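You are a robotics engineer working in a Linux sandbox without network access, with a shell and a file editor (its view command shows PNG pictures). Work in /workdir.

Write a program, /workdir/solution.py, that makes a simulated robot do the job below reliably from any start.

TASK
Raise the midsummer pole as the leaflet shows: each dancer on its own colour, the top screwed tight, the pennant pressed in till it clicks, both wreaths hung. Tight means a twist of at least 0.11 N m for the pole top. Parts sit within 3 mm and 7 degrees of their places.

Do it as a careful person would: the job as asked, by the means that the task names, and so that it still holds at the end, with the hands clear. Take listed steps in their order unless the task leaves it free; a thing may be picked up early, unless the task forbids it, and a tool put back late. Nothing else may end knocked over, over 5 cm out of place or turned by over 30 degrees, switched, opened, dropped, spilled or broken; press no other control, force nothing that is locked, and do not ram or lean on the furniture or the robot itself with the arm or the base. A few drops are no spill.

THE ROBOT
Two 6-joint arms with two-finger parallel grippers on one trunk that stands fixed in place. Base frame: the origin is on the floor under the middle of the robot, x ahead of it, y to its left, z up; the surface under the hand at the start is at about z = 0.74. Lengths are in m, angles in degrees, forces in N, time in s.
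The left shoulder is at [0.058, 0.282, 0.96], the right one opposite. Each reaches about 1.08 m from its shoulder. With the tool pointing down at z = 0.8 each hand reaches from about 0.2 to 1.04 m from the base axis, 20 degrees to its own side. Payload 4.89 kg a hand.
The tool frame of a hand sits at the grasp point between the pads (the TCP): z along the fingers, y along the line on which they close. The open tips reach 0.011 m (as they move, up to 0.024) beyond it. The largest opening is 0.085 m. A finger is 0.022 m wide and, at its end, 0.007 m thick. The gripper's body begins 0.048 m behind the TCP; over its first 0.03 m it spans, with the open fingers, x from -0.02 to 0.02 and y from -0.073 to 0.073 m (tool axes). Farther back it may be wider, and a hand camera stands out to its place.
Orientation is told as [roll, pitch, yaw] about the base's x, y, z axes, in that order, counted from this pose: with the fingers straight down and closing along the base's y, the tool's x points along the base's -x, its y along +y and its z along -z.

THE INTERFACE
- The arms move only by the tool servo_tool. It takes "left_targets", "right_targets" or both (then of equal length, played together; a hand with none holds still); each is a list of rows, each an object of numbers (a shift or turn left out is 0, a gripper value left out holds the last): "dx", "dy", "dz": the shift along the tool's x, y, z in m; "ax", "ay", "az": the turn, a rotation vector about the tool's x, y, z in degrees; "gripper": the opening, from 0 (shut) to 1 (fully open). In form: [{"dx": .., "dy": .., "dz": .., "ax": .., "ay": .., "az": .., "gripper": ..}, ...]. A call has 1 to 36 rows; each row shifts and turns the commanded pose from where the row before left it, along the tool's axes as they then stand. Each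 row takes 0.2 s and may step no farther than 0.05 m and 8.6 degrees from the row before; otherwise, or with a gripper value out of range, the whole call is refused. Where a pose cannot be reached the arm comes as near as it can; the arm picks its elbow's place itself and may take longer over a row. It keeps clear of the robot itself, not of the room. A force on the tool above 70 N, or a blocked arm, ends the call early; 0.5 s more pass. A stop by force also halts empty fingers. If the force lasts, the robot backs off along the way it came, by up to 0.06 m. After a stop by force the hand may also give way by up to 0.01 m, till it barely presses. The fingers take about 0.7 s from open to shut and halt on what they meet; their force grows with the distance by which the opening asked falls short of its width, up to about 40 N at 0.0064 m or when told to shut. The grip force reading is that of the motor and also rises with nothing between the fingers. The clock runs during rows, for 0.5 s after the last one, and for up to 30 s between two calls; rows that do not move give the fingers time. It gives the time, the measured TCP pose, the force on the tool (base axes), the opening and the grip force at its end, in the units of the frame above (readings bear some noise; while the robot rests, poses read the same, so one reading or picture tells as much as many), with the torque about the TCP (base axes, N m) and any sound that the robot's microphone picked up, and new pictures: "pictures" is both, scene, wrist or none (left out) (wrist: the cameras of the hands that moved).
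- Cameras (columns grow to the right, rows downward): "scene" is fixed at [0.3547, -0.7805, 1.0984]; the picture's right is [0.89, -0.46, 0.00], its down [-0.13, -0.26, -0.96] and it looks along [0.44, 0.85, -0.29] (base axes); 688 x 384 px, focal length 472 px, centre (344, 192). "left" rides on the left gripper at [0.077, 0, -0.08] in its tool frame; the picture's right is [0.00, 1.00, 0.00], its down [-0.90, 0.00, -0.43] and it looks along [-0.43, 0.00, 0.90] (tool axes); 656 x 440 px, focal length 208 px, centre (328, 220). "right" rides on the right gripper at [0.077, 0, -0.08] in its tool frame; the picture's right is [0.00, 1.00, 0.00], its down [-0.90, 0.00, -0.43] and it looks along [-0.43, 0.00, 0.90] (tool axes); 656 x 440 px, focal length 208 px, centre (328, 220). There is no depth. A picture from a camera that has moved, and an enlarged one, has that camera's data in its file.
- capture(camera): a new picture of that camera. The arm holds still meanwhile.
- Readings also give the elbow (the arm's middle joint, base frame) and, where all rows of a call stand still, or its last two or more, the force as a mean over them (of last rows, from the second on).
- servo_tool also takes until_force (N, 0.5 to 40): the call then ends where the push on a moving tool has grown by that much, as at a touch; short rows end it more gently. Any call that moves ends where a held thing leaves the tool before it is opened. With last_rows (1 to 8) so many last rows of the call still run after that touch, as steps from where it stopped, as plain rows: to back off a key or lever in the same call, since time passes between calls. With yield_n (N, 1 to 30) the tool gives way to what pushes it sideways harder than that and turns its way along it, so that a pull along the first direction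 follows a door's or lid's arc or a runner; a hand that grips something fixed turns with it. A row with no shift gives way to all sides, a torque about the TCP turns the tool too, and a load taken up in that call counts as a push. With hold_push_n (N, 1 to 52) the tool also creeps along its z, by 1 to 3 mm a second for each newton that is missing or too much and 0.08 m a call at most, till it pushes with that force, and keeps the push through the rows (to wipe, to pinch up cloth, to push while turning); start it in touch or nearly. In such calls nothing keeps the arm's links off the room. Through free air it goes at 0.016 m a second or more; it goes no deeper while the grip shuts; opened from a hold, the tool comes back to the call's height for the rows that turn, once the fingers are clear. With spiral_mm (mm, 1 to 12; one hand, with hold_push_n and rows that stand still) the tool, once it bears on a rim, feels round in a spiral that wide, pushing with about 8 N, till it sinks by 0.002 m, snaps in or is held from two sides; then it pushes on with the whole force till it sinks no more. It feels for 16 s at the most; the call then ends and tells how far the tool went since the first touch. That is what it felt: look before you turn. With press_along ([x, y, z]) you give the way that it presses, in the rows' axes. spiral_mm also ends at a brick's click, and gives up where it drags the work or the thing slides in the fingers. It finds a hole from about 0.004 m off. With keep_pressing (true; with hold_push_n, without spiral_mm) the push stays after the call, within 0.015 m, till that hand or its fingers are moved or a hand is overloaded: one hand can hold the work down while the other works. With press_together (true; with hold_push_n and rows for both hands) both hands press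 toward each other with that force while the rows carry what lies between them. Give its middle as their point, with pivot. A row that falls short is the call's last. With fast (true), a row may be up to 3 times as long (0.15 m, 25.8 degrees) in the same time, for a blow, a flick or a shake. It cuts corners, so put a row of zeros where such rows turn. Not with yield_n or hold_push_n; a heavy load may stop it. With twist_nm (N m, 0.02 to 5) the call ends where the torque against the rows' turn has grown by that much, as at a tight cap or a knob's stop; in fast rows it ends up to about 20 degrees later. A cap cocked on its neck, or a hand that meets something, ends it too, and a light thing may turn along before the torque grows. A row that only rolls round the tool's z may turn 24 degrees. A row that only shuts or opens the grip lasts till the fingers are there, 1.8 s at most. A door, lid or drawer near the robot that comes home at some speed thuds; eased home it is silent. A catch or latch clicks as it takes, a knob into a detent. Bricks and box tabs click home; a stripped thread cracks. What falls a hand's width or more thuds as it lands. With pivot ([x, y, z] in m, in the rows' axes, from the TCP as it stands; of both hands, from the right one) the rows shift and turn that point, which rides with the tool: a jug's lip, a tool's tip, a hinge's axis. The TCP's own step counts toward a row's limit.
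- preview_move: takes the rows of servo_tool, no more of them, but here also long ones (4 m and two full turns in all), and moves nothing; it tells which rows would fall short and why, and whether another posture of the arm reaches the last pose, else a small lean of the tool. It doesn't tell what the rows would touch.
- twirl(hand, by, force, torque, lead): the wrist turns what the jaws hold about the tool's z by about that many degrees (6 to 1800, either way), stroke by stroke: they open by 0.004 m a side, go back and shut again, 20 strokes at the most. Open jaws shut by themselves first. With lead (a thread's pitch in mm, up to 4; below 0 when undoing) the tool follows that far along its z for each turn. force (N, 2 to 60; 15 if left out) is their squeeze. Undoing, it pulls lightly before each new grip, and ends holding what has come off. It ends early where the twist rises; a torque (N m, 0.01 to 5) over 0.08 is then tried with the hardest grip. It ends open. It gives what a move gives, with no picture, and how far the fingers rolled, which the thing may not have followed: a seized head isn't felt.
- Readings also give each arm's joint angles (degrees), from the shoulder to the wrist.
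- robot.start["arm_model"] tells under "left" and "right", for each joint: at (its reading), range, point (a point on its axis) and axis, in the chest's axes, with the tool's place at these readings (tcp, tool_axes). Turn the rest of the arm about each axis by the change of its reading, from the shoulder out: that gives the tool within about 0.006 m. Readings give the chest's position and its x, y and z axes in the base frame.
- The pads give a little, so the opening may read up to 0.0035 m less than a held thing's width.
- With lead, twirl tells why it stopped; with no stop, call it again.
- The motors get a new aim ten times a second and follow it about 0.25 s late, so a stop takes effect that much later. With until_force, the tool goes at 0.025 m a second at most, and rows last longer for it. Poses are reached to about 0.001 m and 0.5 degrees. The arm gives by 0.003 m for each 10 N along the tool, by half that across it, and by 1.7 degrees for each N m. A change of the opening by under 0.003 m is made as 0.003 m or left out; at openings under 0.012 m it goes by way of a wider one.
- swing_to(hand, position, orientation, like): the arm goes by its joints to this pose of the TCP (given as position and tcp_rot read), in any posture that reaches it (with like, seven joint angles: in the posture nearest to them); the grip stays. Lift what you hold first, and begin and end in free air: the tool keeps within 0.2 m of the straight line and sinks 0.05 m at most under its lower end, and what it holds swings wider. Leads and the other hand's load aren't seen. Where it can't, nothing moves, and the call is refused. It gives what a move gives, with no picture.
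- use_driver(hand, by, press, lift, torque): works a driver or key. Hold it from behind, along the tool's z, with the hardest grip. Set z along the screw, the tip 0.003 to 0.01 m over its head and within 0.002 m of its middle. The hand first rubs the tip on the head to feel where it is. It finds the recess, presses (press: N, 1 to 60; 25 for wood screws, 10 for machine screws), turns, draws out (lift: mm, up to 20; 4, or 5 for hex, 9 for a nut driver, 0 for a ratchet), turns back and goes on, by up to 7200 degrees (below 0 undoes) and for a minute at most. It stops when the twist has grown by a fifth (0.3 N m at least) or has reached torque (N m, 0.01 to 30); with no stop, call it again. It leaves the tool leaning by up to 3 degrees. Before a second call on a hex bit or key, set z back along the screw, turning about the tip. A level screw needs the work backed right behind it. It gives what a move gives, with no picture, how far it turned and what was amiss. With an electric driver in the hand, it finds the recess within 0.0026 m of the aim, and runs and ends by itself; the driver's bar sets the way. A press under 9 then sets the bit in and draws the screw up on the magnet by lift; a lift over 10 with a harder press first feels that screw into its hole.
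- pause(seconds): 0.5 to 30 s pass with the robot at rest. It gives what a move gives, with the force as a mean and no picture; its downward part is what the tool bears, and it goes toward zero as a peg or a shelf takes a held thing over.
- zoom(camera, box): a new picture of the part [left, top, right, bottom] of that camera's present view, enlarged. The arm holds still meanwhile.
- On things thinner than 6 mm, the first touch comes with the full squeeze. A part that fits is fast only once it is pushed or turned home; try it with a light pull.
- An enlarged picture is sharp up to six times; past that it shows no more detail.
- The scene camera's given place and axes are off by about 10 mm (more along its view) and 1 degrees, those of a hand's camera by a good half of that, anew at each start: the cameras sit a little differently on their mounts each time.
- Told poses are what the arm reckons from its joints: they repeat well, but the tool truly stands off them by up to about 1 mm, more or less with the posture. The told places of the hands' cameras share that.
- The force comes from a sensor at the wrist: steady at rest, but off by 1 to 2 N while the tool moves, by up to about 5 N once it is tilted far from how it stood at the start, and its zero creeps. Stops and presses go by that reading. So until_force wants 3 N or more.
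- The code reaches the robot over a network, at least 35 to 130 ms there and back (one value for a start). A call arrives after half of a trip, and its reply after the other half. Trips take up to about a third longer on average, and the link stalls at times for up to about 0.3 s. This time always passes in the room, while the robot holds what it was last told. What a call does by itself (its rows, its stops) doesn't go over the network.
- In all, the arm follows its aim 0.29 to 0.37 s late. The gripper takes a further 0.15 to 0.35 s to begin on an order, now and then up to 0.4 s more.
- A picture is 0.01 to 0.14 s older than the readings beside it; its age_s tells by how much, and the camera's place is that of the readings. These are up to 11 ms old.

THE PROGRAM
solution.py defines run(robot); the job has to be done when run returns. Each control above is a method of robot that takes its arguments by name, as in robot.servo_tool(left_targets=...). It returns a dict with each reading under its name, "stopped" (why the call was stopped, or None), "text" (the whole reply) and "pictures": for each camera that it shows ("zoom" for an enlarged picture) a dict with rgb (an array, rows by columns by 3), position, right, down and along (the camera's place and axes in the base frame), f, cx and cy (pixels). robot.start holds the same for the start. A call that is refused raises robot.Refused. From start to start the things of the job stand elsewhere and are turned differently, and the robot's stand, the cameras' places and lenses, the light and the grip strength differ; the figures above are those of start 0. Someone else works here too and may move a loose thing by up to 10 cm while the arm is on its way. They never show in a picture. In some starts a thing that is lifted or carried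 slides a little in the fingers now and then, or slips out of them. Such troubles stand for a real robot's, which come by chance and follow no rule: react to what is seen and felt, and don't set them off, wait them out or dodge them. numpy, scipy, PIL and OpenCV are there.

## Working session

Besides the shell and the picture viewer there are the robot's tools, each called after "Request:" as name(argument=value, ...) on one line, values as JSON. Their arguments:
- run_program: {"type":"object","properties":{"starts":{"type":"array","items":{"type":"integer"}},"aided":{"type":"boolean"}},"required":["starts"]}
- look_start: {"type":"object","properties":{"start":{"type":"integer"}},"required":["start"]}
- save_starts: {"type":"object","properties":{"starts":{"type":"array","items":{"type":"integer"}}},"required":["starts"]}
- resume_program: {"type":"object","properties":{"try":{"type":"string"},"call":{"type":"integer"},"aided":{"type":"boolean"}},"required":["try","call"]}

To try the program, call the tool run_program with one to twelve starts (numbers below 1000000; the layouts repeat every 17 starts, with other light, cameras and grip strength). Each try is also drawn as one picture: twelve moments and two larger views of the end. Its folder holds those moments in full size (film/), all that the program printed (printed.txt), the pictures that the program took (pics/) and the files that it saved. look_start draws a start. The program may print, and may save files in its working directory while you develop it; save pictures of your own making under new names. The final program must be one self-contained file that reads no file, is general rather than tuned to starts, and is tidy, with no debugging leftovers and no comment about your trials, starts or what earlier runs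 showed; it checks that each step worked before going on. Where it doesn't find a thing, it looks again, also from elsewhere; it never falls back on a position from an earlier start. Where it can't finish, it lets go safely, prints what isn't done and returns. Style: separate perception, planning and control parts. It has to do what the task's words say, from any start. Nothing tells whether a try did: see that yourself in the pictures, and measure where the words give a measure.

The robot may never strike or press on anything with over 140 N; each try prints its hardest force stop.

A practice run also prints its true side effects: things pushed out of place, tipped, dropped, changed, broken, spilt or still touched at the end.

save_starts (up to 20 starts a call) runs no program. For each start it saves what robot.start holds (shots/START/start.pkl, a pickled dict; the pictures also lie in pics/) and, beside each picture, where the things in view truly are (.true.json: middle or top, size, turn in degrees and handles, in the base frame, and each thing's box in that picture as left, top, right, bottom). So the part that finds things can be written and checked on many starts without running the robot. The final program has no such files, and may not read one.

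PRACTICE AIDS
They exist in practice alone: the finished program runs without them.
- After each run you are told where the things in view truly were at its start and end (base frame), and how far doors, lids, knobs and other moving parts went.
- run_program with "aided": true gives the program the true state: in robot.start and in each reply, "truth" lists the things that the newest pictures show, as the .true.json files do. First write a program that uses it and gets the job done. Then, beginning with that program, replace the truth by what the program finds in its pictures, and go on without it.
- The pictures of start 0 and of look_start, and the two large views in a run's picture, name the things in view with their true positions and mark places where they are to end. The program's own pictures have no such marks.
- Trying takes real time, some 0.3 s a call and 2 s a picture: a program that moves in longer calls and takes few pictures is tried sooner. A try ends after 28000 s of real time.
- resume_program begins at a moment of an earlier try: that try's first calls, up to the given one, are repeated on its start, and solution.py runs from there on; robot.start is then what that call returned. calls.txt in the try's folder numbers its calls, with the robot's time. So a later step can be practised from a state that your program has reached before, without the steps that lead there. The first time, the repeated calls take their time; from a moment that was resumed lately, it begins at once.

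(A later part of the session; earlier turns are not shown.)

Request:
run_program(starts=[0,2,4,6])

```text
start 0: the program ran to its end; ended at 2741 s after 1412 calls; force stops 0; side effects: none; picture: runs/016_start0/film.png
truly, at the start (base frame, m): maypole foot middle [0.788, 0.043, 0.756], turned 178.0 degrees; peg dancer middle [0.921, 0.183, 0.766], turned -146.0 degrees; peg dancer middle [0.676, -0.112, 0.766], turned -149.0 degrees; peg dancer middle [0.662, -0.025, 0.766], turned -141.0 degrees; peg dancer middle [0.651, 0.175, 0.766], turned -129.0 degrees; peg dancer middle [0.813, 0.467, 0.766], turned 96.0 degrees; garlanded pole middle [0.81, -0.29, 0.842], turned -90.0 degrees; crossbar middle [0.714, -0.315, 0.746], turned 142.0 degrees; flower wreath middle [0.731, 0.396, 0.747], turned 165.0 degrees; flower wreath middle [0.826, 0.226, 0.747], turned 134.0 degrees; pole top middle [0.804, -0.08, 0.752], turned -138.0 degrees; pennant middle [0.835, -0.206, 0.777], turned 10.0 degrees; address label middle [0.785, 0.62, 0.815], turned -90.0 degrees; leaflet middle [1.02, -0.125, 0.873], turned -82.0 degrees; label feeder middle [0.811, 0.62, 0.777], turned -90.0 degrees
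truly, at the end (base frame, m): maypole foot middle [0.734, 0.071, 0.756], turned -6.0 degrees; peg dancer middle [0.74, 0.124, 0.788], turned 124.0 degrees; peg dancer middle [0.686, 0.093, 0.788], turned 117.0 degrees; peg dancer middle [0.699, 0.032, 0.788], turned 125.0 degrees; peg dancer middle [0.76, 0.026, 0.788], turned 115.0 degrees; peg dancer middle [0.786, 0.082, 0.788], turned 149.0 degrees; garlanded pole middle [0.734, 0.072, 0.84], turned 174.0 degrees; crossbar middle [0.734, 0.071, 0.918], turned -5.0 degrees; flower wreath middle [0.71, 0.27, 0.747], turned 135.0 degrees; flower wreath middle [0.826, 0.226, 0.747], turned 134.0 degrees; pole top middle [0.734, 0.072, 0.951], turned 34.0 degrees; pennant middle [0.663, -0.048, 0.742], turned -110.0 degrees; address label middle [0.785, 0.62, 0.815], turned -90.0 degrees
truly, parts that move: green mailer right inner wall turns from 90 (shut) to 0 (open) degrees: 0 at the start, 0 to 0 on the way, 0 at the end; green mailer right wall top turns from 90 (shut) to 0 (open) degrees: 0 at the start, 0 to 0 on the way, 0 at the end; green mailer right outer wall turns from 90 (shut) to 0 (open) degrees: -0 at the start, -0 to -0 on the way, -0 at the end
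Mishap: the right arm was held up
Mishap: the left arm was held up
Mishap: the left arm was held up
Mishap: the pennant does not go in
Mishap: the pennant does not go in
Mishap: the pennant slipped out of the fingers
Mishap: not found: pennant
Mishap: not found: pennant
Mishap: not found: blue dancer, pennant, yellow dancer
Mishap: not found: pennant, yellow dancer
Mishap: not found: crossbar, pennant, top, yellow dancer
Mishap: not found: crossbar, top, yellow dancer
Not done: fitting the purple dancer, fitting the red dancer, fitting the blue dancer, fitting the yellow dancer, fitting the white dancer, fitting the pole, fitting the crossbar, fitting the top, fitting the pennant, fitting the left wreath, fitting the right wreath, tightening the top, pressing the pennant home
at ['722', '855', '976', '1102', '1203', '1205', '1238', '1269', '1304', '1339', '1375', '1412']
sim 2741 cpu 511 calls 1413

start 2: the program ran to its end; ended at 2366 s after 1124 calls; force stops 0; side effects: maypole flag on the floor; picture: runs/016_start2/film.png
truly, at the start (base frame, m): maypole foot middle [0.881, 0.104, 0.756], turned 149.0 degrees; peg dancer middle [0.917, 0.302, 0.766], turned 43.0 degrees; peg dancer middle [0.665, 0.475, 0.766], turned -153.0 degrees; peg dancer middle [0.764, 0.244, 0.766], turned 74.0 degrees; peg dancer middle [0.877, 0.38, 0.766], turned -81.0 degrees; peg dancer middle [0.714, 0.253, 0.766], turned -20.0 degrees; garlanded pole middle [0.81, -0.24, 0.842], turned -90.0 degrees; crossbar middle [0.708, -0.186, 0.746], turned -53.0 degrees; flower wreath middle [0.668, 0.392, 0.747], turned 33.0 degrees; flower wreath middle [0.793, 0.337, 0.747], turned -115.0 degrees; pole top middle [0.669, 0.065, 0.752], turned 2.0 degrees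; pennant middle [0.835, -0.156, 0.777], turned 10.0 degrees
truly, at the end (base frame, m): maypole foot middle [0.723, 0.0, 0.756], turned 86.0 degrees; peg dancer middle [0.67, 0.004, 0.788], turned -51.0 degrees; peg dancer middle [0.703, -0.049, 0.788], turned -162.0 degrees; peg dancer middle [0.763, -0.034, 0.788], turned 66.0 degrees; peg dancer middle [0.768, 0.028, 0.788], turned -85.0 degrees; peg dancer middle [0.71, 0.052, 0.788], turned -25.0 degrees; garlanded pole middle [0.723, 0.0, 0.84], turned -94.0 degrees; crossbar middle [0.723, 0.0, 0.918], turned -93.0 degrees; flower wreath middle [0.668, 0.392, 0.747], turned 33.0 degrees; flower wreath middle [0.741, 0.272, 0.747], turned -136.0 degrees; pole top middle [0.723, 0.0, 0.951], turned 168.0 degrees; pennant middle [0.389, -0.541, 0.002], turned -136.0 degrees
truly, parts that move: green mailer right inner wall turns from 90 (shut) to 0 (open) degrees: 0 at the start, 0 to 0 on the way, 0 at the end; green mailer right wall top turns from 90 (shut) to 0 (open) degrees: 0 at the start, 0 to 0 on the way, 0 at the end
Mishap: the foot is not where it was
Mishap: the pennant does not go in
Mishap: the pennant is not in its place
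Mishap: not found: pennant
Mishap: not found: pennant
Mishap: not found: pennant, red dancer
Mishap: not found: pennant
Mishap: not found: pennant
Mishap: not found: pennant
Mishap: not found: pennant, pole, top
Mishap: not found: pennant, pole
Mishap: not found: pennant, pole
Not done: fitting the purple dancer, fitting the red dancer, fitting the blue dancer, fitting the yellow dancer, fitting the white dancer, fitting the pole, fitting the crossbar, fitting the top, fitting the pennant, fitting the left wreath, fitting the right wreath, tightening the top, pressing the pennant home
at ['596', '742', '806', '841', '877', '913', '948', '986', '1019', '1051', '1085', '1123']
sim 2366 cpu 594 calls 1125

start 4: the program ran to its end; ended at 2269 s after 1094 calls; force stops 0; side effects: none; picture: runs/016_start4/film.png
truly, at the start (base frame, m): maypole foot middle [0.9, -0.036, 0.756], turned 128.0 degrees; peg dancer middle [0.792, -0.198, 0.766], turned 117.0 degrees; peg dancer middle [0.813, 0.112, 0.766], turned -83.0 degrees; peg dancer middle [0.75, 0.003, 0.766], turned 134.0 degrees; peg dancer middle [0.726, -0.13, 0.766], turned 4.0 degrees; peg dancer middle [0.791, 0.213, 0.766], turned -37.0 degrees; garlanded pole middle [0.81, -0.34, 0.842], turned -90.0 degrees; crossbar middle [0.697, -0.255, 0.746], turned -97.0 degrees; flower wreath middle [0.965, 0.239, 0.747], turned -94.0 degrees; flower wreath middle [0.67, 0.008, 0.747], turned -94.0 degrees; pole top middle [0.877, -0.377, 0.752], turned 46.0 degrees; pennant middle [0.835, -0.256, 0.777], turned 10.0 degrees
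truly, at the end (base frame, m): maypole foot middle [0.761, -0.051, 0.756], turned 97.0 degrees; peg dancer middle [0.709, -0.058, 0.788], turned 152.0 degrees; peg dancer middle [0.752, -0.103, 0.788], turned -75.0 degrees; peg dancer middle [0.808, -0.076, 0.788], turned 142.0 degrees; peg dancer middle [0.8, -0.015, 0.788], turned 11.0 degrees; peg dancer middle [0.739, -0.003, 0.788], turned -29.0 degrees; garlanded pole middle [0.762, -0.051, 0.84], turned -85.0 degrees; crossbar middle [0.762, -0.05, 0.918], turned -82.0 degrees; flower wreath middle [0.83, 0.149, 0.747], turned -94.0 degrees; flower wreath middle [0.647, 0.024, 0.747], turned -77.0 degrees; pole top middle [0.762, -0.051, 0.951], turned 132.0 degrees; pennant middle [0.835, -0.256, 0.777], turned 10.0 degrees; address label middle [0.785, 0.57, 0.815], turned -90.0 degrees
truly, parts that move: green mailer right inner wall turns from 90 (shut) to 0 (open) degrees: 0 at the start, 0 to 0 on the way, 0 at the end; green mailer right wall top turns from 90 (shut) to 0 (open) degrees: 0 at the start, 0 to 0 on the way, 0 at the end
Mishap: the left arm was held up
Mishap: the left arm was held up
Mishap: the fingers met something on their way
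Mishap: not found: crossbar
Mishap: not found: crossbar
Mishap: not found: crossbar
Mishap: not found: crossbar
Mishap: no hand can bring the purple dancer to its place
Mishap: no hand can bring the purple dancer to its place
Mishap: not found: white dancer
Mishap: not found: pole, white dancer
Mishap: not found: pole, white dancer
Not done: fitting the purple dancer, fitting the red dancer, fitting the blue dancer, fitting the yellow dancer, fitting the white dancer, fitting the pole, fitting the crossbar, fitting the top, fitting the pennant, fitting the left wreath, fitting the right wreath, tightening the top, pressing the pennant home
at ['523', '749', '797', '838', '874', '911', '946', '1019', '1057', '1093']
sim 2269 cpu 547 calls 1095

start 6: the program ran to its end; ended at 1887 s after 1017 calls; force stops 0; side effects: none; picture: runs/016_start6/film.png
truly, at the start (base frame, m): maypole foot middle [0.903, 0.016, 0.756], turned 21.0 degrees; peg dancer middle [0.666, -0.028, 0.766], turned -61.0 degrees; peg dancer middle [0.654, 0.19, 0.766], turned -23.0 degrees; peg dancer middle [0.872, 0.461, 0.766], turned -155.0 degrees; peg dancer middle [0.766, 0.269, 0.766], turned 174.0 degrees; peg dancer middle [0.678, 0.363, 0.766], turned -86.0 degrees; garlanded pole middle [0.81, -0.19, 0.842], turned -90.0 degrees; crossbar middle [0.776, 0.167, 0.746], turned 162.0 degrees; flower wreath middle [0.66, 0.271, 0.747], turned 122.0 degrees; flower wreath middle [0.957, 0.262, 0.747], turned 169.0 degrees; pole top middle [0.882, -0.222, 0.752], turned 56.0 degrees; pennant middle [0.835, -0.106, 0.777], turned 10.0 degrees
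truly, at the end (base frame, m): maypole foot middle [0.711, 0.068, 0.756], turned 9.0 degrees; peg dancer middle [0.702, 0.12, 0.788], turned -145.0 degrees; peg dancer middle [0.658, 0.076, 0.788], turned -102.0 degrees; peg dancer middle [0.687, 0.021, 0.788], turned 97.0 degrees; peg dancer middle [0.749, 0.031, 0.788], turned 95.0 degrees; peg dancer middle [0.757, 0.093, 0.788], turned -165.0 degrees; garlanded pole middle [0.711, 0.068, 0.84], turned -171.0 degrees; crossbar middle [0.711, 0.069, 0.918], turned 10.0 degrees; flower wreath middle [0.66, 0.271, 0.747], turned 122.0 degrees; flower wreath middle [0.957, 0.262, 0.747], turned 169.0 degrees; pole top middle [0.711, 0.068, 0.951], turned 70.0 degrees; pennant middle [0.669, -0.163, 0.742], turned 53.0 degrees
truly, parts that move: green mailer right inner wall turns from 90 (shut) to 0 (open) degrees: 0 at the start, 0 to 0 on the way, 0 at the end
Mishap: the foot is not where it was
Mishap: the pennant does not go in
Mishap: the pennant does not go back
Mishap: not found: pennant
Mishap: not found: pennant
Mishap: not found: pennant
Mishap: not found: pennant
Mishap: not found: pennant
Mishap: not found: pennant
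Mishap: not found: pennant
Mishap: not found: pennant
Mishap: not found: pennant
Not done: fitting the pennant, fitting the left wreath, fitting the right wreath, pressing the pennant home
at ['587', '690', '698', '740', '775', '813', '844', '878', '913', '949', '986', '1017']
sim 1887 cpu 222 calls 1018
```

```bash
cd /workdir; wc -l src/*; cat src/g_job.py
```

```text
   111 src/a_geometry.py
    98 src/b_mesh.py
   169 src/c2_table.py
   111 src/c_parts.py
   156 src/d2_sight.py
   382 src/d_vision.py
   506 src/e_plan.py
   145 src/f_control.py
   514 src/g_job.py
  2192 total


# =============================================================================
# THE JOB
# =============================================================================
TABLE_BOX = (138, 15, 518, 270)     # the part of a hand's picture that shows the table from an outlook
OUTLOOKS = [("right", 0.70, -0.33, 0), ("right", 0.70, -0.07, 0), ("left", 0.70, 0.19, 0), ("left", 0.70, 0.47, 0)]
FURTHER_OUTLOOKS = [("right", 0.80, -0.45, 50), ("right", 0.78, 0.08, -50), ("left", 0.78, 0.0, 50),
                    ("left", 0.82, 0.30, 0), ("left", 0.80, 0.62, -50)]
SEEN = 0.6                          # the least merit of a fit that is trusted
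SAG = 0.013                         # room under a carried part, in case it slides in the fingers
LEAD, TWIST = 0.00125, 0.2          # the thread's lead, and the twist to which the top is tightened (N m)
RETRIES = [(0, 0), (0, 0), (1, 0), (-1, 0), (0, 1), (0, -1)]     # offsets (mm) for a part that will not go in
LAST_TOUCHES = {"top": "tightening the top", "pennant": "pressing the pennant home"}
MOST_STEPS, MOST_MISHAPS = 90, 12


class Job:
    """Sees, plans and acts, step by step, and checks each step."""

    def __init__(self, robot):
        readings = dict(robot.start)
        self.robot = robot
        self.hands = {side: Hand(robot, side, readings) for side in SIDES}
        self.eyes = {side: Eye(robot, self.hands[side]) for side in SIDES}
        self.scene = Scene()
        self.site = None            # where the foot is to stand
        self.attempt = None         # the grip that is being tried
        self.origin = None          # the grip by which the held part was taken, and the pose from which
        self.surveys = 0

    # ----- getting about

    def travel(self, hand, goal, scene=None):
        """Takes a hand to a pose through free air, once the other one is out of the way."""
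        scene = scene or self.scene
        other = self.hands[other_side(hand.side)]
        for mover, there in ((other, scene.stays[other.side]), (hand, goal)):
            if gap(mover.aim, there)[0] > 0.01 or mover is hand:
                load = None
                if mover.holds:
                    load = apply(mover.held, PARTS[mover.holds].model.cloud[::3])
                    load = np.vstack([load] + [load[::2] - SAG * tool[2, :3] for tool in (mover.aim, there)])
                legs = scene.room(mover.side).route(mover.aim, there, mover.opening, load)
                if legs is None:
                    raise Mishap(f"the {mover.side} arm finds no free way")
                mover.follow(legs)

    # ----- looking

    def survey(self, outlooks):
        """Pictures of the table from above: enlarged ones, and whole ones."""
        near, wide = [], []
        for side, x, y, yaw in outlooks:
            tool = outlook(self.scene, side, x, y, yaw)
            if tool is not None:
                self.travel(self.hands[side], tool)
                near.append(self.eyes[side].view(TABLE_BOX))
                wide.append(self.eyes[side].view())
        return near, wide

    def calibrate(self, side):
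        """Works out a camera's mount by looking at the foot from all sides, well above all that is not yet known."""
        hand, eye, scene = self.hands[side], self.eyes[side], self.scene
        aloft, sightings = scene.copy(), []
        aloft.table += 0.215
        for tool in calibration_poses(aloft, side):
            self.travel(hand, tool, aloft)
            view = eye.view_of("foot", scene.frames["foot"], 0.03)
            found = find(screened([view], scene, "foot"), scene, "foot", around(scene.frames["foot"][:3, 3], 0.09))
            found = found and fit_part([view], "foot", found.frame, (0.015, 0.015, 0.015, 2, 2, 2), COARSE)
            if found and found.support > 0.4:
                sightings.append((view.tool, inverse(view.camera) @ found.frame))
        mount, foot, miss = calibrate(sightings, scene.frames["foot"]) if len(sightings) > 3 else (None, None, np.inf)
        if miss > 0.002:
            raise Mishap("the pictures of the foot do not agree")
        eye.mount, eye.calibrated = mount, True
        scene.frames["foot"], scene.table = foot, foot[2, 3]

    def take_stock(self):
        """Looks over the table, and finds each thing that is not where it was believed to be."""
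        scene = self.scene
        near, wide = self.survey(OUTLOOKS)
        if not all(eye.calibrated for eye in self.eyes.values()):
            scene.frames.clear()
            if self.seek(["leaflet", "foot"], near, wide).count("foot"):
                self.seek(["foot"], *self.survey(FURTHER_OUTLOOKS))
            for side in SIDES:
                if "foot" in scene.frames and not self.eyes[side].calibrated:
                    self.calibrate(side)
            scene.frames.clear()
            for view in near + wide:
                view.camera, view.tints, view.explained = view.tool @ self.eyes[view.side].mount, None, 0
        else:
            self.forget_moved(near)
        if set(self.seek(SEARCH_ORDER, near, wide)) - set(FIXTURES):
            more_near, more_wide = self.survey(FURTHER_OUTLOOKS)
            missing = set(self.seek(SEARCH_ORDER, near + more_near, wide + more_wide)) - set(FIXTURES)
            if missing:
                raise Mishap("not found: " + ", ".join(sorted(missing)))
        self.surveys += 1

    def forget_moved(self, views):
        scene = self.scene
        if "foot" in scene.frames:
            found = find(screened(views, scene, "foot", *scene.fitted), scene, "foot",
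                         around(scene.frames["foot"][:3, 3], 0.2))
            if found:
                scene.move_foot(found.frame)
            for view in views:
                view.tints, view.explained = None, 0
        for name in ORDER:
            if name in scene.frames and looks_gone(views, scene, name):
                scene.forget(name)

    def seek(self, names, near, wide):
        """Finds those of the things whose places are not known; gives the names of those still missing."""
        scene = self.scene
        for name in names:
            if name not in scene.frames:
                views = screened(wide if name == "leaflet" else near, scene)
                allowed = region((0.6, -0.55), (1.3, 0.85) if name in FIXTURES else (1.1, 0.7))
                found = find(views, scene, name, allowed, fallen=self.surveys > 0)
                if found:
                    scene.frames[name] = found.frame
            if name == "foot" and name in scene.frames:
                self.note_seated([other for other in ORDER if other in names], near)
        left, right = WREATHS
        if left in scene.frames and right in scene.frames and not {left, right} & set(scene.fitted):
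            scene.frames[right], scene.frames[left] = sorted((scene.frames[left], scene.frames[right]),
                                                             key=lambda frame: frame[1, 3])
        return [name for name in names if name not in scene.frames]

    def note_seated(self, names, views):
        scene = self.scene
        for name in names:
            found = name not in scene.frames and scene.has_seat(name) and find_seated(views, scene, name)
            if found:
                scene.frames[name] = PARTS[name].squared(found.frame)
                scene.fitted.append(name)

    def look_at(self, hand, name, spread, frame=None):
        """A close look at a thing that is not in the hand. Gives its Fit, or None if it isn't there."""
        frame = self.scene.frames[name] if frame is None else frame
        view = self.eyes[hand.side].view_of(name, frame)
        spread = KEYED if name == "pole" and frame[2, 2] > 0.9 else spread
        found = fit_part(screened([view], self.scene, name), name, frame, spread, pivot=frame[:3, 3])
        return found if merit_of(found) > SEEN else None

    def look_at_foot(self, hand):
        """Notes how the foot has shifted, if it is in sight."""
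        frame = self.scene.frames["foot"]
        views = screened([self.eyes[hand.side].view_of("foot", frame)], self.scene, "foot")
        found = fit_part(views, "foot", frame, ON_LEVEL, COARSE)
        if merit_of(found) > 1.2:
            self.scene.move_foot(found.frame)
        elif hand.aim[2, 2] < -0.7 and resemblance(views, PARTS["foot"].model, frame) < 0.75:
            raise Mishap("the foot is not where it was")

    def look_at_parent(self, hand, name):
        parent = PARTS[name].parent
        if parent == "foot":
            self.look_at_foot(hand)
        else:
            found = self.look_at(hand, parent, IN_SEAT)
            if found:
                self.scene.frames[parent] = found.frame

    def look_in_hand(self, hand, grip):
        """Notes how the held part sits in the fingers."""
        frame = hand.tool @ hand.held
        view = self.eyes[hand.side].view_of(hand.holds, frame)
        found = pose_in_hand(view, hand.holds, frame, grip.point)
        if found.support > 0.4:
            hand.held = inverse(view.tool) @ found.frame

    # ----- taking and putting

    def grasp(self, hand, name, carry):
        """Shuts the fingers on a thing. Tells False, having touched nothing, if it needs a new plan."""
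        scene, grip = self.scene, carry.grip
        planned, back, wide = scene.frames[name], stand_off(name, grip), grip.width + carry.spare
        self.attempt = attempt_of(name, hand.side, grip)
        self.travel(hand, backed(planned @ grip.tool, back))
        hand.open(wide)
        if name == "foot" or name in scene.fitted:
            self.look_at_foot(hand)
        if name != "foot":
            found = self.look_at(hand, name, IN_SEAT if name in scene.fitted else ON_LEVEL)
            if found:
                scene.frames[name] = found.frame
            elif name not in scene.fitted:
                scene.forget(name)
                raise Mishap(f"the {name} is not where it was")
        if gap(scene.frames[name], planned)[0] > 0.006 or gap(scene.frames[name], planned)[1] > 8:
            return False
        tool = scene.frames[name] @ grip.tool
        hand.move(backed(tool, back))
        self.reach_in(hand, tool, back, wide)
        hand.shut()
        if abs(hand.opening - grip.width) > 0.004:
            raise Mishap(f"the fingers missed the {name}")
        return True

    def reach_in(self, hand, tool, back, wide):
        """Feels the open fingers forward to the pose."""
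        hand.way_out = wide, back
        if hand.feel(back * tool[:3, 2], 5):
            short = gap(hand.tool, tool)[0]
            if short > 0.003:
                hand.way_out = wide, back - short
                raise Mishap("the fingers met something on their way")
            hand.move(backed(hand.aim, 0.001), 0.25)

    def lift(self, hand, name, grip):
        frame = self.scene.frames[name]
        hand.holds, hand.held, self.origin = name, inverse(hand.tool) @ frame, (grip, frame)
        hand.way_out = grip.width + 0.008, stand_off(name, grip)
        self.scene.forget(name)
        if hand.feel(lift_for(name) * Z, 12):
            hand.rest()
            raise Mishap(f"the {name} is stuck")

    def feel_in(self, hand, tool, way, entry):
        """Feels the held part along the way till the tool is at that pose; tells whether it got there."""
        def short():
            return (tool[:3, 3] - hand.tool[:3, 3]) @ way

        name = hand.holds
        hand.trim(shifted(tool, -(entry + 0.003) * way))
        hand.feel((entry + (0.003 if name in WREATHS else 0.007)) * way, 4, 0.002)
        for angle in (4, -8, 12, -16, 8) if name in ("pole", "crossbar") else ():
            if short() > 0.003:
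                hand.waggle(way, (hand.tool @ hand.held)[:3, 3], angle)
        if short() > 0.003 and name not in WREATHS:
            hand.spiral(way)
        if short() > 0.003:
            hand.move(shifted(hand.aim, -(entry + 0.014 - short()) * way), 0.25)
        return short() <= 0.003

    def set_down(self, hand, grip, goal):
        """Puts the held part on the table, or into the rack."""
        name, planned = hand.holds, goal @ grip.tool
        part, racked = PARTS[name], name in ("pole", "pennant") and goal[2, 2] > 0.9
        self.travel(hand, shifted(planned, (0.025 + 0.019 * racked) * Z))
        self.look_in_hand(hand, grip)
        goal = part.nearest(planned @ hand.held, goal)
        if racked:
            if not self.feel_in(hand, goal @ inverse(hand.held), -Z, 0.019):
                raise Mishap(f"the {name} does not go back")
        else:
            hand.move(shifted(goal @ inverse(hand.held), 0.008 * Z))
            hand.feel(-0.014 * Z, 3, 0.002)
        hand.let_go()
        found = self.look_at(hand, name, ON_LEVEL, goal)
        if found is None:
            raise Mishap(f"the {name} did not stay where it was put")
        self.scene.frames[name] = part.squared(found.frame)

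    def set_aside(self, name, carry):
        """Moves a part to a handier place on the table."""
        hand = self.hands[carry.side]
        if self.grasp(hand, name, carry):
            self.lift(hand, name, carry.grip)
            self.set_down(hand, carry.grip, carry.goal)

    def slide_foot(self, carry):
        """Drags the foot to its site."""
        hand, scene = self.hands[carry.side], self.scene
        if self.grasp(hand, "pole" if "pole" in scene.fitted else "foot", carry):
            start = scene.frames["foot"]
            tool = inverse(start) @ shifted(hand.aim, 0.0005 * Z)
            hand.follow([[between(start, carry.goal, share) @ tool for share in np.linspace(0, 1, 9)]], 0.3)
            scene.move_foot(carry.goal)
            hand.let_go()
            self.look_at_foot(hand)

    def seating(self, hand, planned):
        """The tool's pose, near the planned one, at which the held part sits in its place; and the way in."""
        seats, way = self.scene.seats(hand.holds)
        return PARTS[hand.holds].nearest(planned @ hand.held, seats[0]) @ inverse(hand.held), way

    def insert(self, hand, grip, planned):
        """Brings the held part before its place, lines it up by sight, and feels it in."""
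        name = hand.holds
        entry = PARTS[name].entry
        tool, way = self.seating(hand, planned)
        self.travel(hand, shifted(tool, -hover_for(name) * way))
        self.look_in_hand(hand, grip)
        self.look_at_foot(hand)
        tool, way = self.seating(hand, planned)
        if gap(tool, planned)[0] > 0.025 or gap(tool, planned)[1] > 15:
            if putting_cost(self.scene.room(hand.side, PARTS[name].parent), name, tool, way,
                            grip._replace(tool=np.eye(4)), hover_for(name)) == np.inf:
                raise Mishap(f"the {name} cannot be put in as it is held")
        if name == "crossbar":
            aside = -np.sign(tool[0, 1]) * 0.028 * tool[:3, 1]
            hand.move(shifted(tool, aside - (entry + 0.014) * way))
            self.look_at_parent(hand, name)
        for offset in RETRIES:
            hand.move(shifted(self.seating(hand, planned)[0], -(entry + 0.014) * way))
            self.look_in_hand(hand, grip)
            if name != "crossbar":
                self.look_at_parent(hand, name)
            tool, way = self.seating(hand, planned)
            across = axes_from(way, tool[:3, 1] if abs(tool[:3, 1] @ way) < 0.7 else tool[:3, 0])
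            if self.feel_in(hand, shifted(tool, across[:, :2] @ offset * MM), way, entry):
                return
        raise Mishap(f"the {name} does not go in")

    def press_home(self, hand, most):
        """Pushes down on the pennant till it clicks, or with that force; tells whether it clicked."""
        start, unloaded = hand.aim, hand.read("wrist_force")[2]
        for depth in np.arange(0.002, 0.021, 0.002):
            hand.play([shifted(start, -depth * Z)] * 2)
            clicked = hand.heard("snap", "click")
            if clicked or hand.read("wrist_force")[2] - unloaded > most:
                break
        hand.move(pose(hand.tool[:3, 3], hand.aim[:3, :3]), 0.25)
        return clicked

    def fit_in(self, name, carry):
        """Takes a part to its place, and checks that it sits there."""
        hand, part, grip, scene = self.hands[carry.side], PARTS[name], carry.grip, self.scene
        if not self.grasp(hand, name, carry):
            return
        self.lift(hand, name, grip)
        self.insert(hand, grip, carry.goal @ grip.tool)
        clicked = name == "pennant" and self.press_home(hand, 30)
        if name in WREATHS:
            hand.move(shifted(hand.aim, -0.0025 * Z), 0.25)
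        frame = hand.tool @ hand.held
        hand.let_go()
        if part.parent == "foot":
            self.look_at_foot(hand)
        seat = part.nearest(frame, scene.seats(name)[0][0])
        seat = shifted(seat, -0.003 * Z * (name in WREATHS))
        found = self.look_at(hand, name, ANYHOW if name in WREATHS else IN_SEAT, seat)
        if found is None:
            raise Mishap(f"the {name} is not in its place")
        scene.frames[name] = part.squared(found.frame)
        if gap(found.frame, seat)[0] < 0.006:
            scene.fitted.append(name)
            scene.finished |= {name} if clicked else set()

    def press_pennant(self):
        """Presses the pennant home with the shut fingers."""
        scene = self.scene
        knob = apply(scene.frames["pennant"], (0, 0, PENNANT_HEIGHT))
        side, tool = best_press(scene, knob + (tip_reach(0) + 0.02) * Z)
        hand = self.hands[side]
        self.travel(hand, shifted(tool, 0.03 * Z))
        found = self.look_at(hand, "top", IN_SEAT)
        if found is None:
            raise Mishap("the top is not on the pole")
        hand.shut()
        hand.trim(pose(apply(found.frame, (0, 0, TOP_HEIGHT - SOCKET + PENNANT_HEIGHT + tip_reach(0) + 0.01)),
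                       tool[:3, :3]))
        hand.way_out = 0.0, 0.04
        if not hand.feel(-0.014 * Z, 4, 0.002):
            raise Mishap("the pennant is not in the top")
        self.press_home(hand, 34)
        hand.let_go()
        scene.finished.add("pennant")

    # ----- screwing

    def screw_down(self, hand, place, axis, wide):
        """Turns the top, stroke by stroke, till it is tight. Gives the angle that it took."""
        angle = 0.0
        for _ in range(10):
            idle, first, twists = hand.read("moment") @ axis, hand.roll, [0.0]
            hand.shut()
            while hand.roll < 150 and np.mean(twists[-2:]) < TWIST and len(twists) < 40:
                if twists[-1] < 0.07:
                    hand.roll_by(160 - hand.roll, 10, hold_push_n=3, twist_nm=0.06)
                else:
                    hand.roll_by(5, 2.5)
                hand.rest()
                twists.append(hand.read("moment") @ axis - idle)
            angle += hand.roll - first
            hand.open(wide)
            if np.mean(twists[-2:]) >= TWIST:
                return angle
            hand.roll_by(-160 - hand.roll, 22)
            hand.trim(pose(place - min(THREAD_START, LEAD * angle / 360) * axis, axes_from(-axis, hand.aim[:3, 1])))
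        raise Mishap("the top does not get tight")

    def tighten(self):
        """Screws the top down with one hand while the other holds the pole."""
        scene = self.scene
        hold = best_screwing(scene)
        if hold is None:
            raise Mishap("the hands cannot reach the pole and its top")
        holder, hand = self.hands[hold.side], self.hands[other_side(hold.side)]
        if not self.grasp(holder, "pole", hold):
            return
        scene.stays[holder.side] = holder.aim
        back, wide = stand_off("top", SCREW_GRIP), SCREW_GRIP.width + 0.008
        self.travel(hand, rolled(hand.side, backed(scene.frames["top"] @ SCREW_GRIP.tool, back), -160))
        hand.open(wide)
        found = self.look_at(hand, "top", IN_SEAT)
        if found is None:
            raise Mishap("the top is not on the pole")
        place, axis = apply(found.frame, SCREW_GRIP.tool[:3, 3]), scene.frames["pole"][:3, 2]
        tool = pose(place, axes_from(-axis, hand.aim[:3, 1]))
        hand.trim(backed(tool, back))
        self.reach_in(hand, tool, back, wide)
        self.screw_down(hand, place, axis, wide)
        hand.let_go()
        holder.let_go()
        scene.stays[hand.side] = hand.aim
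        self.travel(holder, parked(holder.side))
        scene.stays = {side: parked(side) for side in SIDES}
        self.look_at_foot(hand)
        self.look_at_parent(hand, "left wreath")
        found = self.look_at(hand, "top", IN_SEAT, shifted(scene.frames["top"], -THREAD_START * axis))
        if found is None:
            raise Mishap("the top is not on the pole")
        scene.frames["top"] = PARTS["top"].squared(found.frame)
        scene.finished.add("top")

    # ----- the order of things

    def bring_foot(self):
        """Does one thing toward having the foot where both hands reach it; tells False if nothing is left to do."""
        scene = self.scene
        if self.site is not None:
            distance, angle = gap(scene.frames["foot"], self.site)
            if distance < 0.015 and angle < 10:
                return False
        site, blockers = plan_site(scene)
        carry = site is not None and (carry_aside(scene, blockers[0], site[:3, 3]) if blockers
                                      else best_slide(scene, site))
        self.site = site if carry else scene.frames["foot"]
        if carry and blockers:
            self.set_aside(blockers[0], carry)
        elif carry:
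            self.slide_foot(carry)
        return True

    def advance(self):
        """Does the next step of the leaflet, or what must be done to make it possible."""
        scene = self.scene
        if self.bring_foot():
            return
        if "top" in scene.fitted and "top" not in scene.finished:
            return self.tighten()
        if "pennant" in scene.fitted and "pennant" not in scene.finished:
            return self.press_pennant()
        waiting = [name for name in ORDER if name not in scene.fitted]
        dancers = [name for name in waiting if name in DANCERS]
        early = dancers or ([name for name in waiting if name != "pennant"] if waiting[0] == "pole" else waiting[:1])
        carries = {name: carry_home(scene, name, limit=7) for name in early}
        for name in early:
            aside = not carries[name] and carry_aside(scene, name)
            if aside:
                return self.set_aside(name, aside)
        options = [(carries.get(name) or carry_home(scene, name, limit=16), name) for name in dancers or waiting[:1]]
        carry, name = min(options, key=lambda option: option[0].cost if option[0] else np.inf)
        if carry is None:
            raise Mishap(f"no hand can bring the {name} to its place")
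        self.fit_in(name, carry)

    def left_to_do(self):
        return (["fitting the " + name for name in ORDER if name not in self.scene.fitted]
                + [work for name, work in LAST_TOUCHES.items() if name not in self.scene.finished])

    def empty_hands(self):
        """Puts back what is held, and takes the fingers off everything."""
        scene = self.scene
        for hand in sorted(self.hands.values(), key=lambda hand: hand.aim[2, 2]):
            if hand.holds and self.origin:
                (grip, frame), self.origin = self.origin, None
                self.set_down(hand, grip, frame)
            if hand.holds:
                self.travel(hand, free_release(scene, hand.side, hand.holds, hand.aim, hand.held))
                hand.feel(-0.04 * Z, 3)
            if hand.way_out:
                hand.let_go()
        for side, hand in self.hands.items():
            if gap(scene.stays[side], parked(side))[0] > 0.01:
                scene.stays[other_side(side)] = self.hands[other_side(side)].aim
                self.travel(hand, parked(side))
                break
        scene.stays = {side: parked(side) for side in SIDES}

    def carry_out(self):
        """Works through the leaflet. After a mishap, and at the end, it looks everything over anew."""
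        mishaps, in_doubt, just_looked = 0, True, False
        for _ in range(MOST_STEPS):
            try:
                if mishaps >= MOST_MISHAPS or just_looked and not self.left_to_do():
                    self.empty_hands()
                    self.travel(self.hands["left"], parked("left"))
                    break
                just_looked = in_doubt or not self.left_to_do()
                if just_looked:
                    self.empty_hands()
                    self.take_stock()
                    in_doubt = False
                else:
                    self.advance()
            except (Mishap, self.robot.Refused) as mishap:
                print("Mishap:", mishap)
                self.scene.failures.append(self.attempt)
                mishaps, in_doubt, just_looked, self.attempt = mishaps + 1, True, False, None
                if mishaps > MOST_MISHAPS + 3:
                    break
        print("Not done: " + ", ".join(self.left_to_do()) if self.left_to_do() else "The pole stands.")


def run(robot):
    Job(robot).carry_out()
```

```bash
cd /workdir; cat src/f_control.py; cat dev_tail.py
```

```text
# =============================================================================
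# CONTROL: moving and gripping
# =============================================================================
STRIDE, SWING = 0.04, 8.0       # the most that one row shifts and turns in free air


class Mishap(Exception):
    """A step did not go as it should."""


def eased(way, pace):
    """Poses, one for each row, that follow a line of poses and start and stop gently."""
    steps = [max(moved / STRIDE, turning / SWING) / pace + 1e-9 for moved, turning in map(gap, way, way[1:])]
    marks = np.r_[0, np.cumsum(steps)]
    if marks[-1] < 0.05:
        return way[-1:]
    count = int(np.ceil(marks[-1])) + 3
    speeds = np.minimum(1, (np.minimum(np.arange(count), np.arange(count)[::-1]) + 0.5) / 3)
    along = np.interp(np.cumsum(speeds) / speeds.sum() * marks[-1], marks, np.arange(len(way)))
    indices = np.minimum(along.astype(int), len(way) - 2)
    return [between(way[index], way[index + 1], at - index) for index, at in zip(indices, along)]


class Hand:
    """An arm with its gripper."""

    def __init__(self, robot, side, readings):
        self.robot, self.side = robot, side
        self.readings = readings            # the robot's last reply, shared by both hands
        self.aim = self.tool                # the commanded pose
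        self.holds, self.held = None, None  # the name of the lifted part, and its pose in the tool's frame
        self.way_out = None                 # while the fingers are round a thing: how wide to open, how far to back

    def read(self, name):
        return np.array(self.readings[f"{self.side}_{name}"], float)

    @property
    def tool(self):
        rot = Rotation.from_euler("xyz", self.read("tcp_rot"), degrees=True).as_matrix()
        return pose(self.read("position"), rot @ DOWN)

    @property
    def opening(self):
        return float(self.read("opening"))

    @property
    def roll(self):
        """The last joint's angle, counted about the tool's z."""
        return -SIDES[self.side] * float(self.read("joint angles")[-1])

    def heard(self, *sounds):
        lines = [line for line in self.readings["text"].split("\n") if line.startswith("heard")]
        return any(sound in line for sound in sounds for line in lines)

    def send(self, rows, **options):
        """Plays the rows; tells whether the robot stopped before their end."""
        self.readings.update(self.robot.servo_tool(**{self.side + "_targets": rows}, **options))
        stopped = bool(self.readings["stopped"])
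        if stopped and self.holds and not options:
            self.readings.update(self.robot.pause(seconds=1.5))
        if stopped or "hold_push_n" in options:
            self.aim = self.tool
        if self.holds and self.opening < 0.002:
            name, self.holds, self.way_out = self.holds, None, None
            raise Mishap(f"the {name} slipped out of the fingers")
        return stopped

    def play(self, poses, **options):
        """Takes the tool through the poses, one in each row; tells whether it was stopped."""
        for first in range(0, len(poses), 36):
            rows = []
            for there in poses[first:first + 36]:
                step, self.aim = inverse(self.aim) @ there, there
                values = np.r_[step[:3, 3], turn_vector(step[:3, :3])]
                rows.append(dict(zip(("dx", "dy", "dz", "ax", "ay", "az"), map(float, values))))
            if self.send(rows, **options):
                return True
        return False

    def follow(self, legs, pace=1.0):
        """Moves through free air along legs, each a list of poses, and comes to rest."""
        poses = [self.aim]
        for leg in legs:
            poses += eased(poses[-1:] + leg, pace)
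        goal = poses[-1]
        stopped = self.play(poses[1:] + [goal] * 2)
        distance, angle = gap(self.tool, goal)
        if stopped or distance > 0.008 or angle > 5:
            self.aim = self.tool
            raise Mishap(f"the {self.side} arm was held up")
        if distance > 0.001 or angle > 0.8:
            self.aim = self.tool
            self.play([goal] * 2)

    def move(self, goal, pace=0.5):
        self.follow([[goal]], pace)

    def trim(self, goal):
        """Moves to a near pose, and takes out what the arm falls short of it."""
        self.move(goal, 0.25)
        for _ in range(3):
            distance, angle = gap(self.tool, goal)
            if 0.0004 < distance < 0.008 or 0.3 < angle < 5:
                self.play([goal @ inverse(self.tool) @ self.aim] * 2)

    def feel(self, shift, force, step=0.004):
        """Moves straight on till something pushes back with that force; tells whether it did."""
        count = int(norm(shift) / step) + 1
        poses = [shifted(self.aim, shift * (index + 1) / count) for index in range(count)]
        return self.play(poses, until_force=force)

    def rest(self):
        self.play([self.aim] * 2)

    def pressing(self, way, force):
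        return dict(hold_push_n=force, press_along=[float(value) for value in way @ self.aim[:3, :3]])

    def spiral(self, way):
        """Feels round for the hole on whose rim the held part bears."""
        self.play([self.aim] * 2, spiral_mm=3.5, **self.pressing(way, 8))

    def waggle(self, way, centre, angle):
        """Turns the held part about its way in, pressing lightly, so that a square tenon may find its hole."""
        self.play([turned(self.aim, turn(way, angle * share), centre) for share in (0, 0, 1 / 3, 2 / 3, 1, 1, 1)],
                  **self.pressing(way, 5))

    def open(self, width):
        self.holds = None
        self.send([{"gripper": min(width / OPEN, 1.0)}])

    def shut(self):
        self.send([{"gripper": 0.0}])

    def let_go(self):
        """Opens the fingers, and draws them back from what they are round."""
        (width, back), self.way_out = self.way_out, None
        self.open(width)
        self.move(backed(self.aim, back), 0.3)

    def roll_by(self, angle, step, **options):
        """Rolls the tool about its z; tells whether it was stopped."""
        count = int(abs(angle) / step) + 1
        return self.play([self.aim @ pose(rot=turn(Z, angle * (index + 1) / count)) for index in range(count)], **options)


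# ---- development only
import pickle as _pickle, time as _time, traceback as _tb, os as _os
_T = []; _LOG = []; _DEPTH = [0]; _NOW = [0.0]; _LAST = [None]
def _note(*a): _T.append('%4d %6.1f ' % (len(_LOG), _NOW[0]) + '  ' * _DEPTH[0] + ' '.join(str(x) for x in a))
def _v(v, k=1, d=1): return '[' + ' '.join('%.*f' % (d, x * k) for x in np.ravel(v)) + ']'
def _show(a):
    if isinstance(a, str): return a
    if isinstance(a, Hand): return a.side
    if isinstance(a, Carry): return 'carry(%.1f %s w%.0f c%.1f tilt%.0f sp%.0f goal%s)' % (a.cost, a.side, a.grip.width * 1e3, a.grip.cost, angle_between(a.grip.tool[:3, 2], -Z), a.spare * 1e3, _v(a.goal[:3, 3], 1e3, 0))
    if isinstance(a, np.ndarray) and a.shape == (4, 4): return _v(a[:3, 3], 1e3)
    if isinstance(a, np.ndarray) and a.shape == (3,): return _v(a, 1e3)
    if isinstance(a, (float, bool, np.bool_)): return '%.4g' % a
    return ''
class _Rec:
    def __init__(self, robot):
        self._r = robot; self.start = robot.start; self.Refused = robot.Refused; _LOG.append(('start', {}, robot.start))
    def __getattr__(self, name):
        def call(**k):
            out = getattr(self._r, name)(**k)
            slim = dict(out); slim['pictures'] = {c: {q: w for q, w in p.items() if q != 'rgb'} for c, p in out.get('pictures', {}).items()}
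            _LOG.append((name, k, slim)); _NOW[0] = out.get('time', _NOW[0])
            odd = [l[:200] for l in out['text'].split('\n') if name == 'servo_tool' and l and not l.startswith(('left_', 'right_', 'time', 'chest', 'left joints', 'right joints', 'stops so', 'hardest'))]
            odd = [l for l in odd if 'as much as was asked' not in l]
            if odd: _note('!!', odd)
            return out
        return call
def _wrap(cls, name, after=None):
    f = getattr(cls, name)
    def g(self, *a, **k):
        if not after: _note(name, *[_show(x) for x in a])
        _DEPTH[0] += 1
        try: out = f(self, *a, **k)
        except Mishap as e:
            if not getattr(e, 'said', 0): _note('MISHAP', e); e.said = 1; _SAID.append('%d:%s' % (len(_LOG), e))
            raise
        finally: _DEPTH[0] -= 1
        if after: _note(name, *[_show(x) for x in a], '->', _show(out), after(self, a, out))
        return out
    setattr(cls, name, g)
_SAID = []
def _hs(h, a, out): return 'at%s F%s M%s w%.1f' % (_v(h.tool[:3, 3], 1e3), _v(h.read('wrist_force')), _v(h.read('moment'), 1, 2), h.opening * 1e3)
for _n, _f in list(vars(Job).items()):
    if callable(_f) and _n not in ('__init__', 'seating', 'left_to_do', 'advance', 'bring_foot', 'carry_out', 'reach_in', 'note_seated', 'feel_in', 'look_at', 'look_at_parent', 'look_at_foot', 'look_in_hand', 'travel'): _wrap(Job, _n)
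_wrap(Job, 'travel', lambda s, a, o: 'lean %.0f roll %.0f' % (angle_between(a[0].tool[:3, 2], -Z), a[0].roll))
for _n in ('feel', 'shut', 'rest', 'spiral', 'waggle'): _wrap(Hand, _n, _hs)
_wrap(Hand, 'roll_by', lambda h, a, o: 'roll %.0f ' % h.roll + _hs(h, a, o))
_wrap(Hand, 'trim', lambda h, a, o: 'err%s %.1f' % (_v(h.tool[:3, 3] - a[0][:3, 3], 1e3), gap(h.tool, a[0])[1]))
_FITS = []
def _fitnote(tag, name, frame, r, ax=np.eye(3)):
    _note('~', tag, name, 'sup %.2f sc %.2f' % (r.support, r.score), 'at', _v(r.frame[:3, 3], 1e3), 'd', _v((r.frame[:3, 3] - frame[:3, 3]) @ ax, 1e3), _v(turn_vector(r.frame[:3, :3] @ frame[:3, :3].T) @ ax))
_fit_part, _find, _calibrate, _pih = fit_part, find, calibrate, pose_in_hand; _QUIET = [0]
def fit_part(views, name, frame, spread, reaches=COARSE[1:], axes=np.eye(3), pivot=None):
    r = _fit_part(views, name, frame, spread, reaches, axes, pivot)
    if not _QUIET[0]:
        _fitnote({KEYED: 'keyed', ON_LEVEL: 'level', IN_SEAT: 'seat', SLID: 'slid', ANYHOW: 'any'}.get(tuple(spread), 'firm'), name, frame, r, axes)
        if len(views) == 1: _FITS.append(dict(call=len(_LOG) - 1, name=name, frame=frame, out=r.frame, camera=views[0].camera, tool=views[0].tool, spread=tuple(spread), axes=axes, pivot=pivot, sup=r.support, score=r.score,
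            screens=[(next((n for n, p in PARTS.items() if p.model is m), None), f) for m, f in views[0].screens]))
    return r
def find(views, scene, name, *a, **k):
    _QUIET[0] += 1
    try: r = _find(views, scene, name, *a, **k)
    finally: _QUIET[0] -= 1
    if len(views) > 1 or not r: _note('~ find', name, r and 'sup %.2f sc %.2f at %s yaw %.0f zz %.2f' % (r.support, r.score, _v(apply(r.frame, PARTS[name].model.centre), 1e3), heading(r.frame[:3, 0]), r.frame[2, 2]))
    return r
def pose_in_hand(view, name, frame, touch):
    _QUIET[0] += 1
    try: r = _pih(view, name, frame, touch)
    finally: _QUIET[0] -= 1
    _fitnote('hand', name, frame, r, view.tool[:3, :3])
    _FITS.append(dict(call=len(_LOG) - 1, name=name, frame=frame, out=r.frame, spread=FIRM, axes=view.tool[:3, :3], pivot=apply(frame, touch), screens=[]))
    return r
def calibrate(s, foot):
    m, f, miss = _calibrate(s, foot); d = inverse(CAMERA) @ m
    _note('~ mount', _v(d[:3, 3], 1e3, 2), _v(turn_vector(d[:3, :3]), 1, 2), 'foot', _v(f[:3, 3], 1e3), 'n', len(s), 'miss %.2f' % (miss * 1e3))
    return m, f, miss
_run = run; _JOBS = []; _init = Job.__init__
def _keep(self, robot): _JOBS.append(self); _init(self, robot)
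Job.__init__ = _keep
def run(robot):
    t0 = _time.process_time()
    try: _run(_Rec(robot))
    except Exception: _note(_tb.format_exc()); print(_tb.format_exc()[-500:])
    finally:
        if _SAID: print('at', [x.split(':')[0] for x in _SAID])
        print('sim %.0f cpu %.0f calls %d' % (_NOW[0], _time.process_time() - t0, len(_LOG)))
        open('trace.txt', 'w').write('\n'.join(_T) + '\n')
        _pickle.dump(dict(log=_LOG, fits=_FITS, colours={s: e.table_colour for s, e in _JOBS[-1].eyes.items()}, mounts={s: e.mount for s, e in _JOBS[-1].eyes.items()}, frames=_JOBS[-1].scene.frames), open('log.pkl', 'wb'))
```

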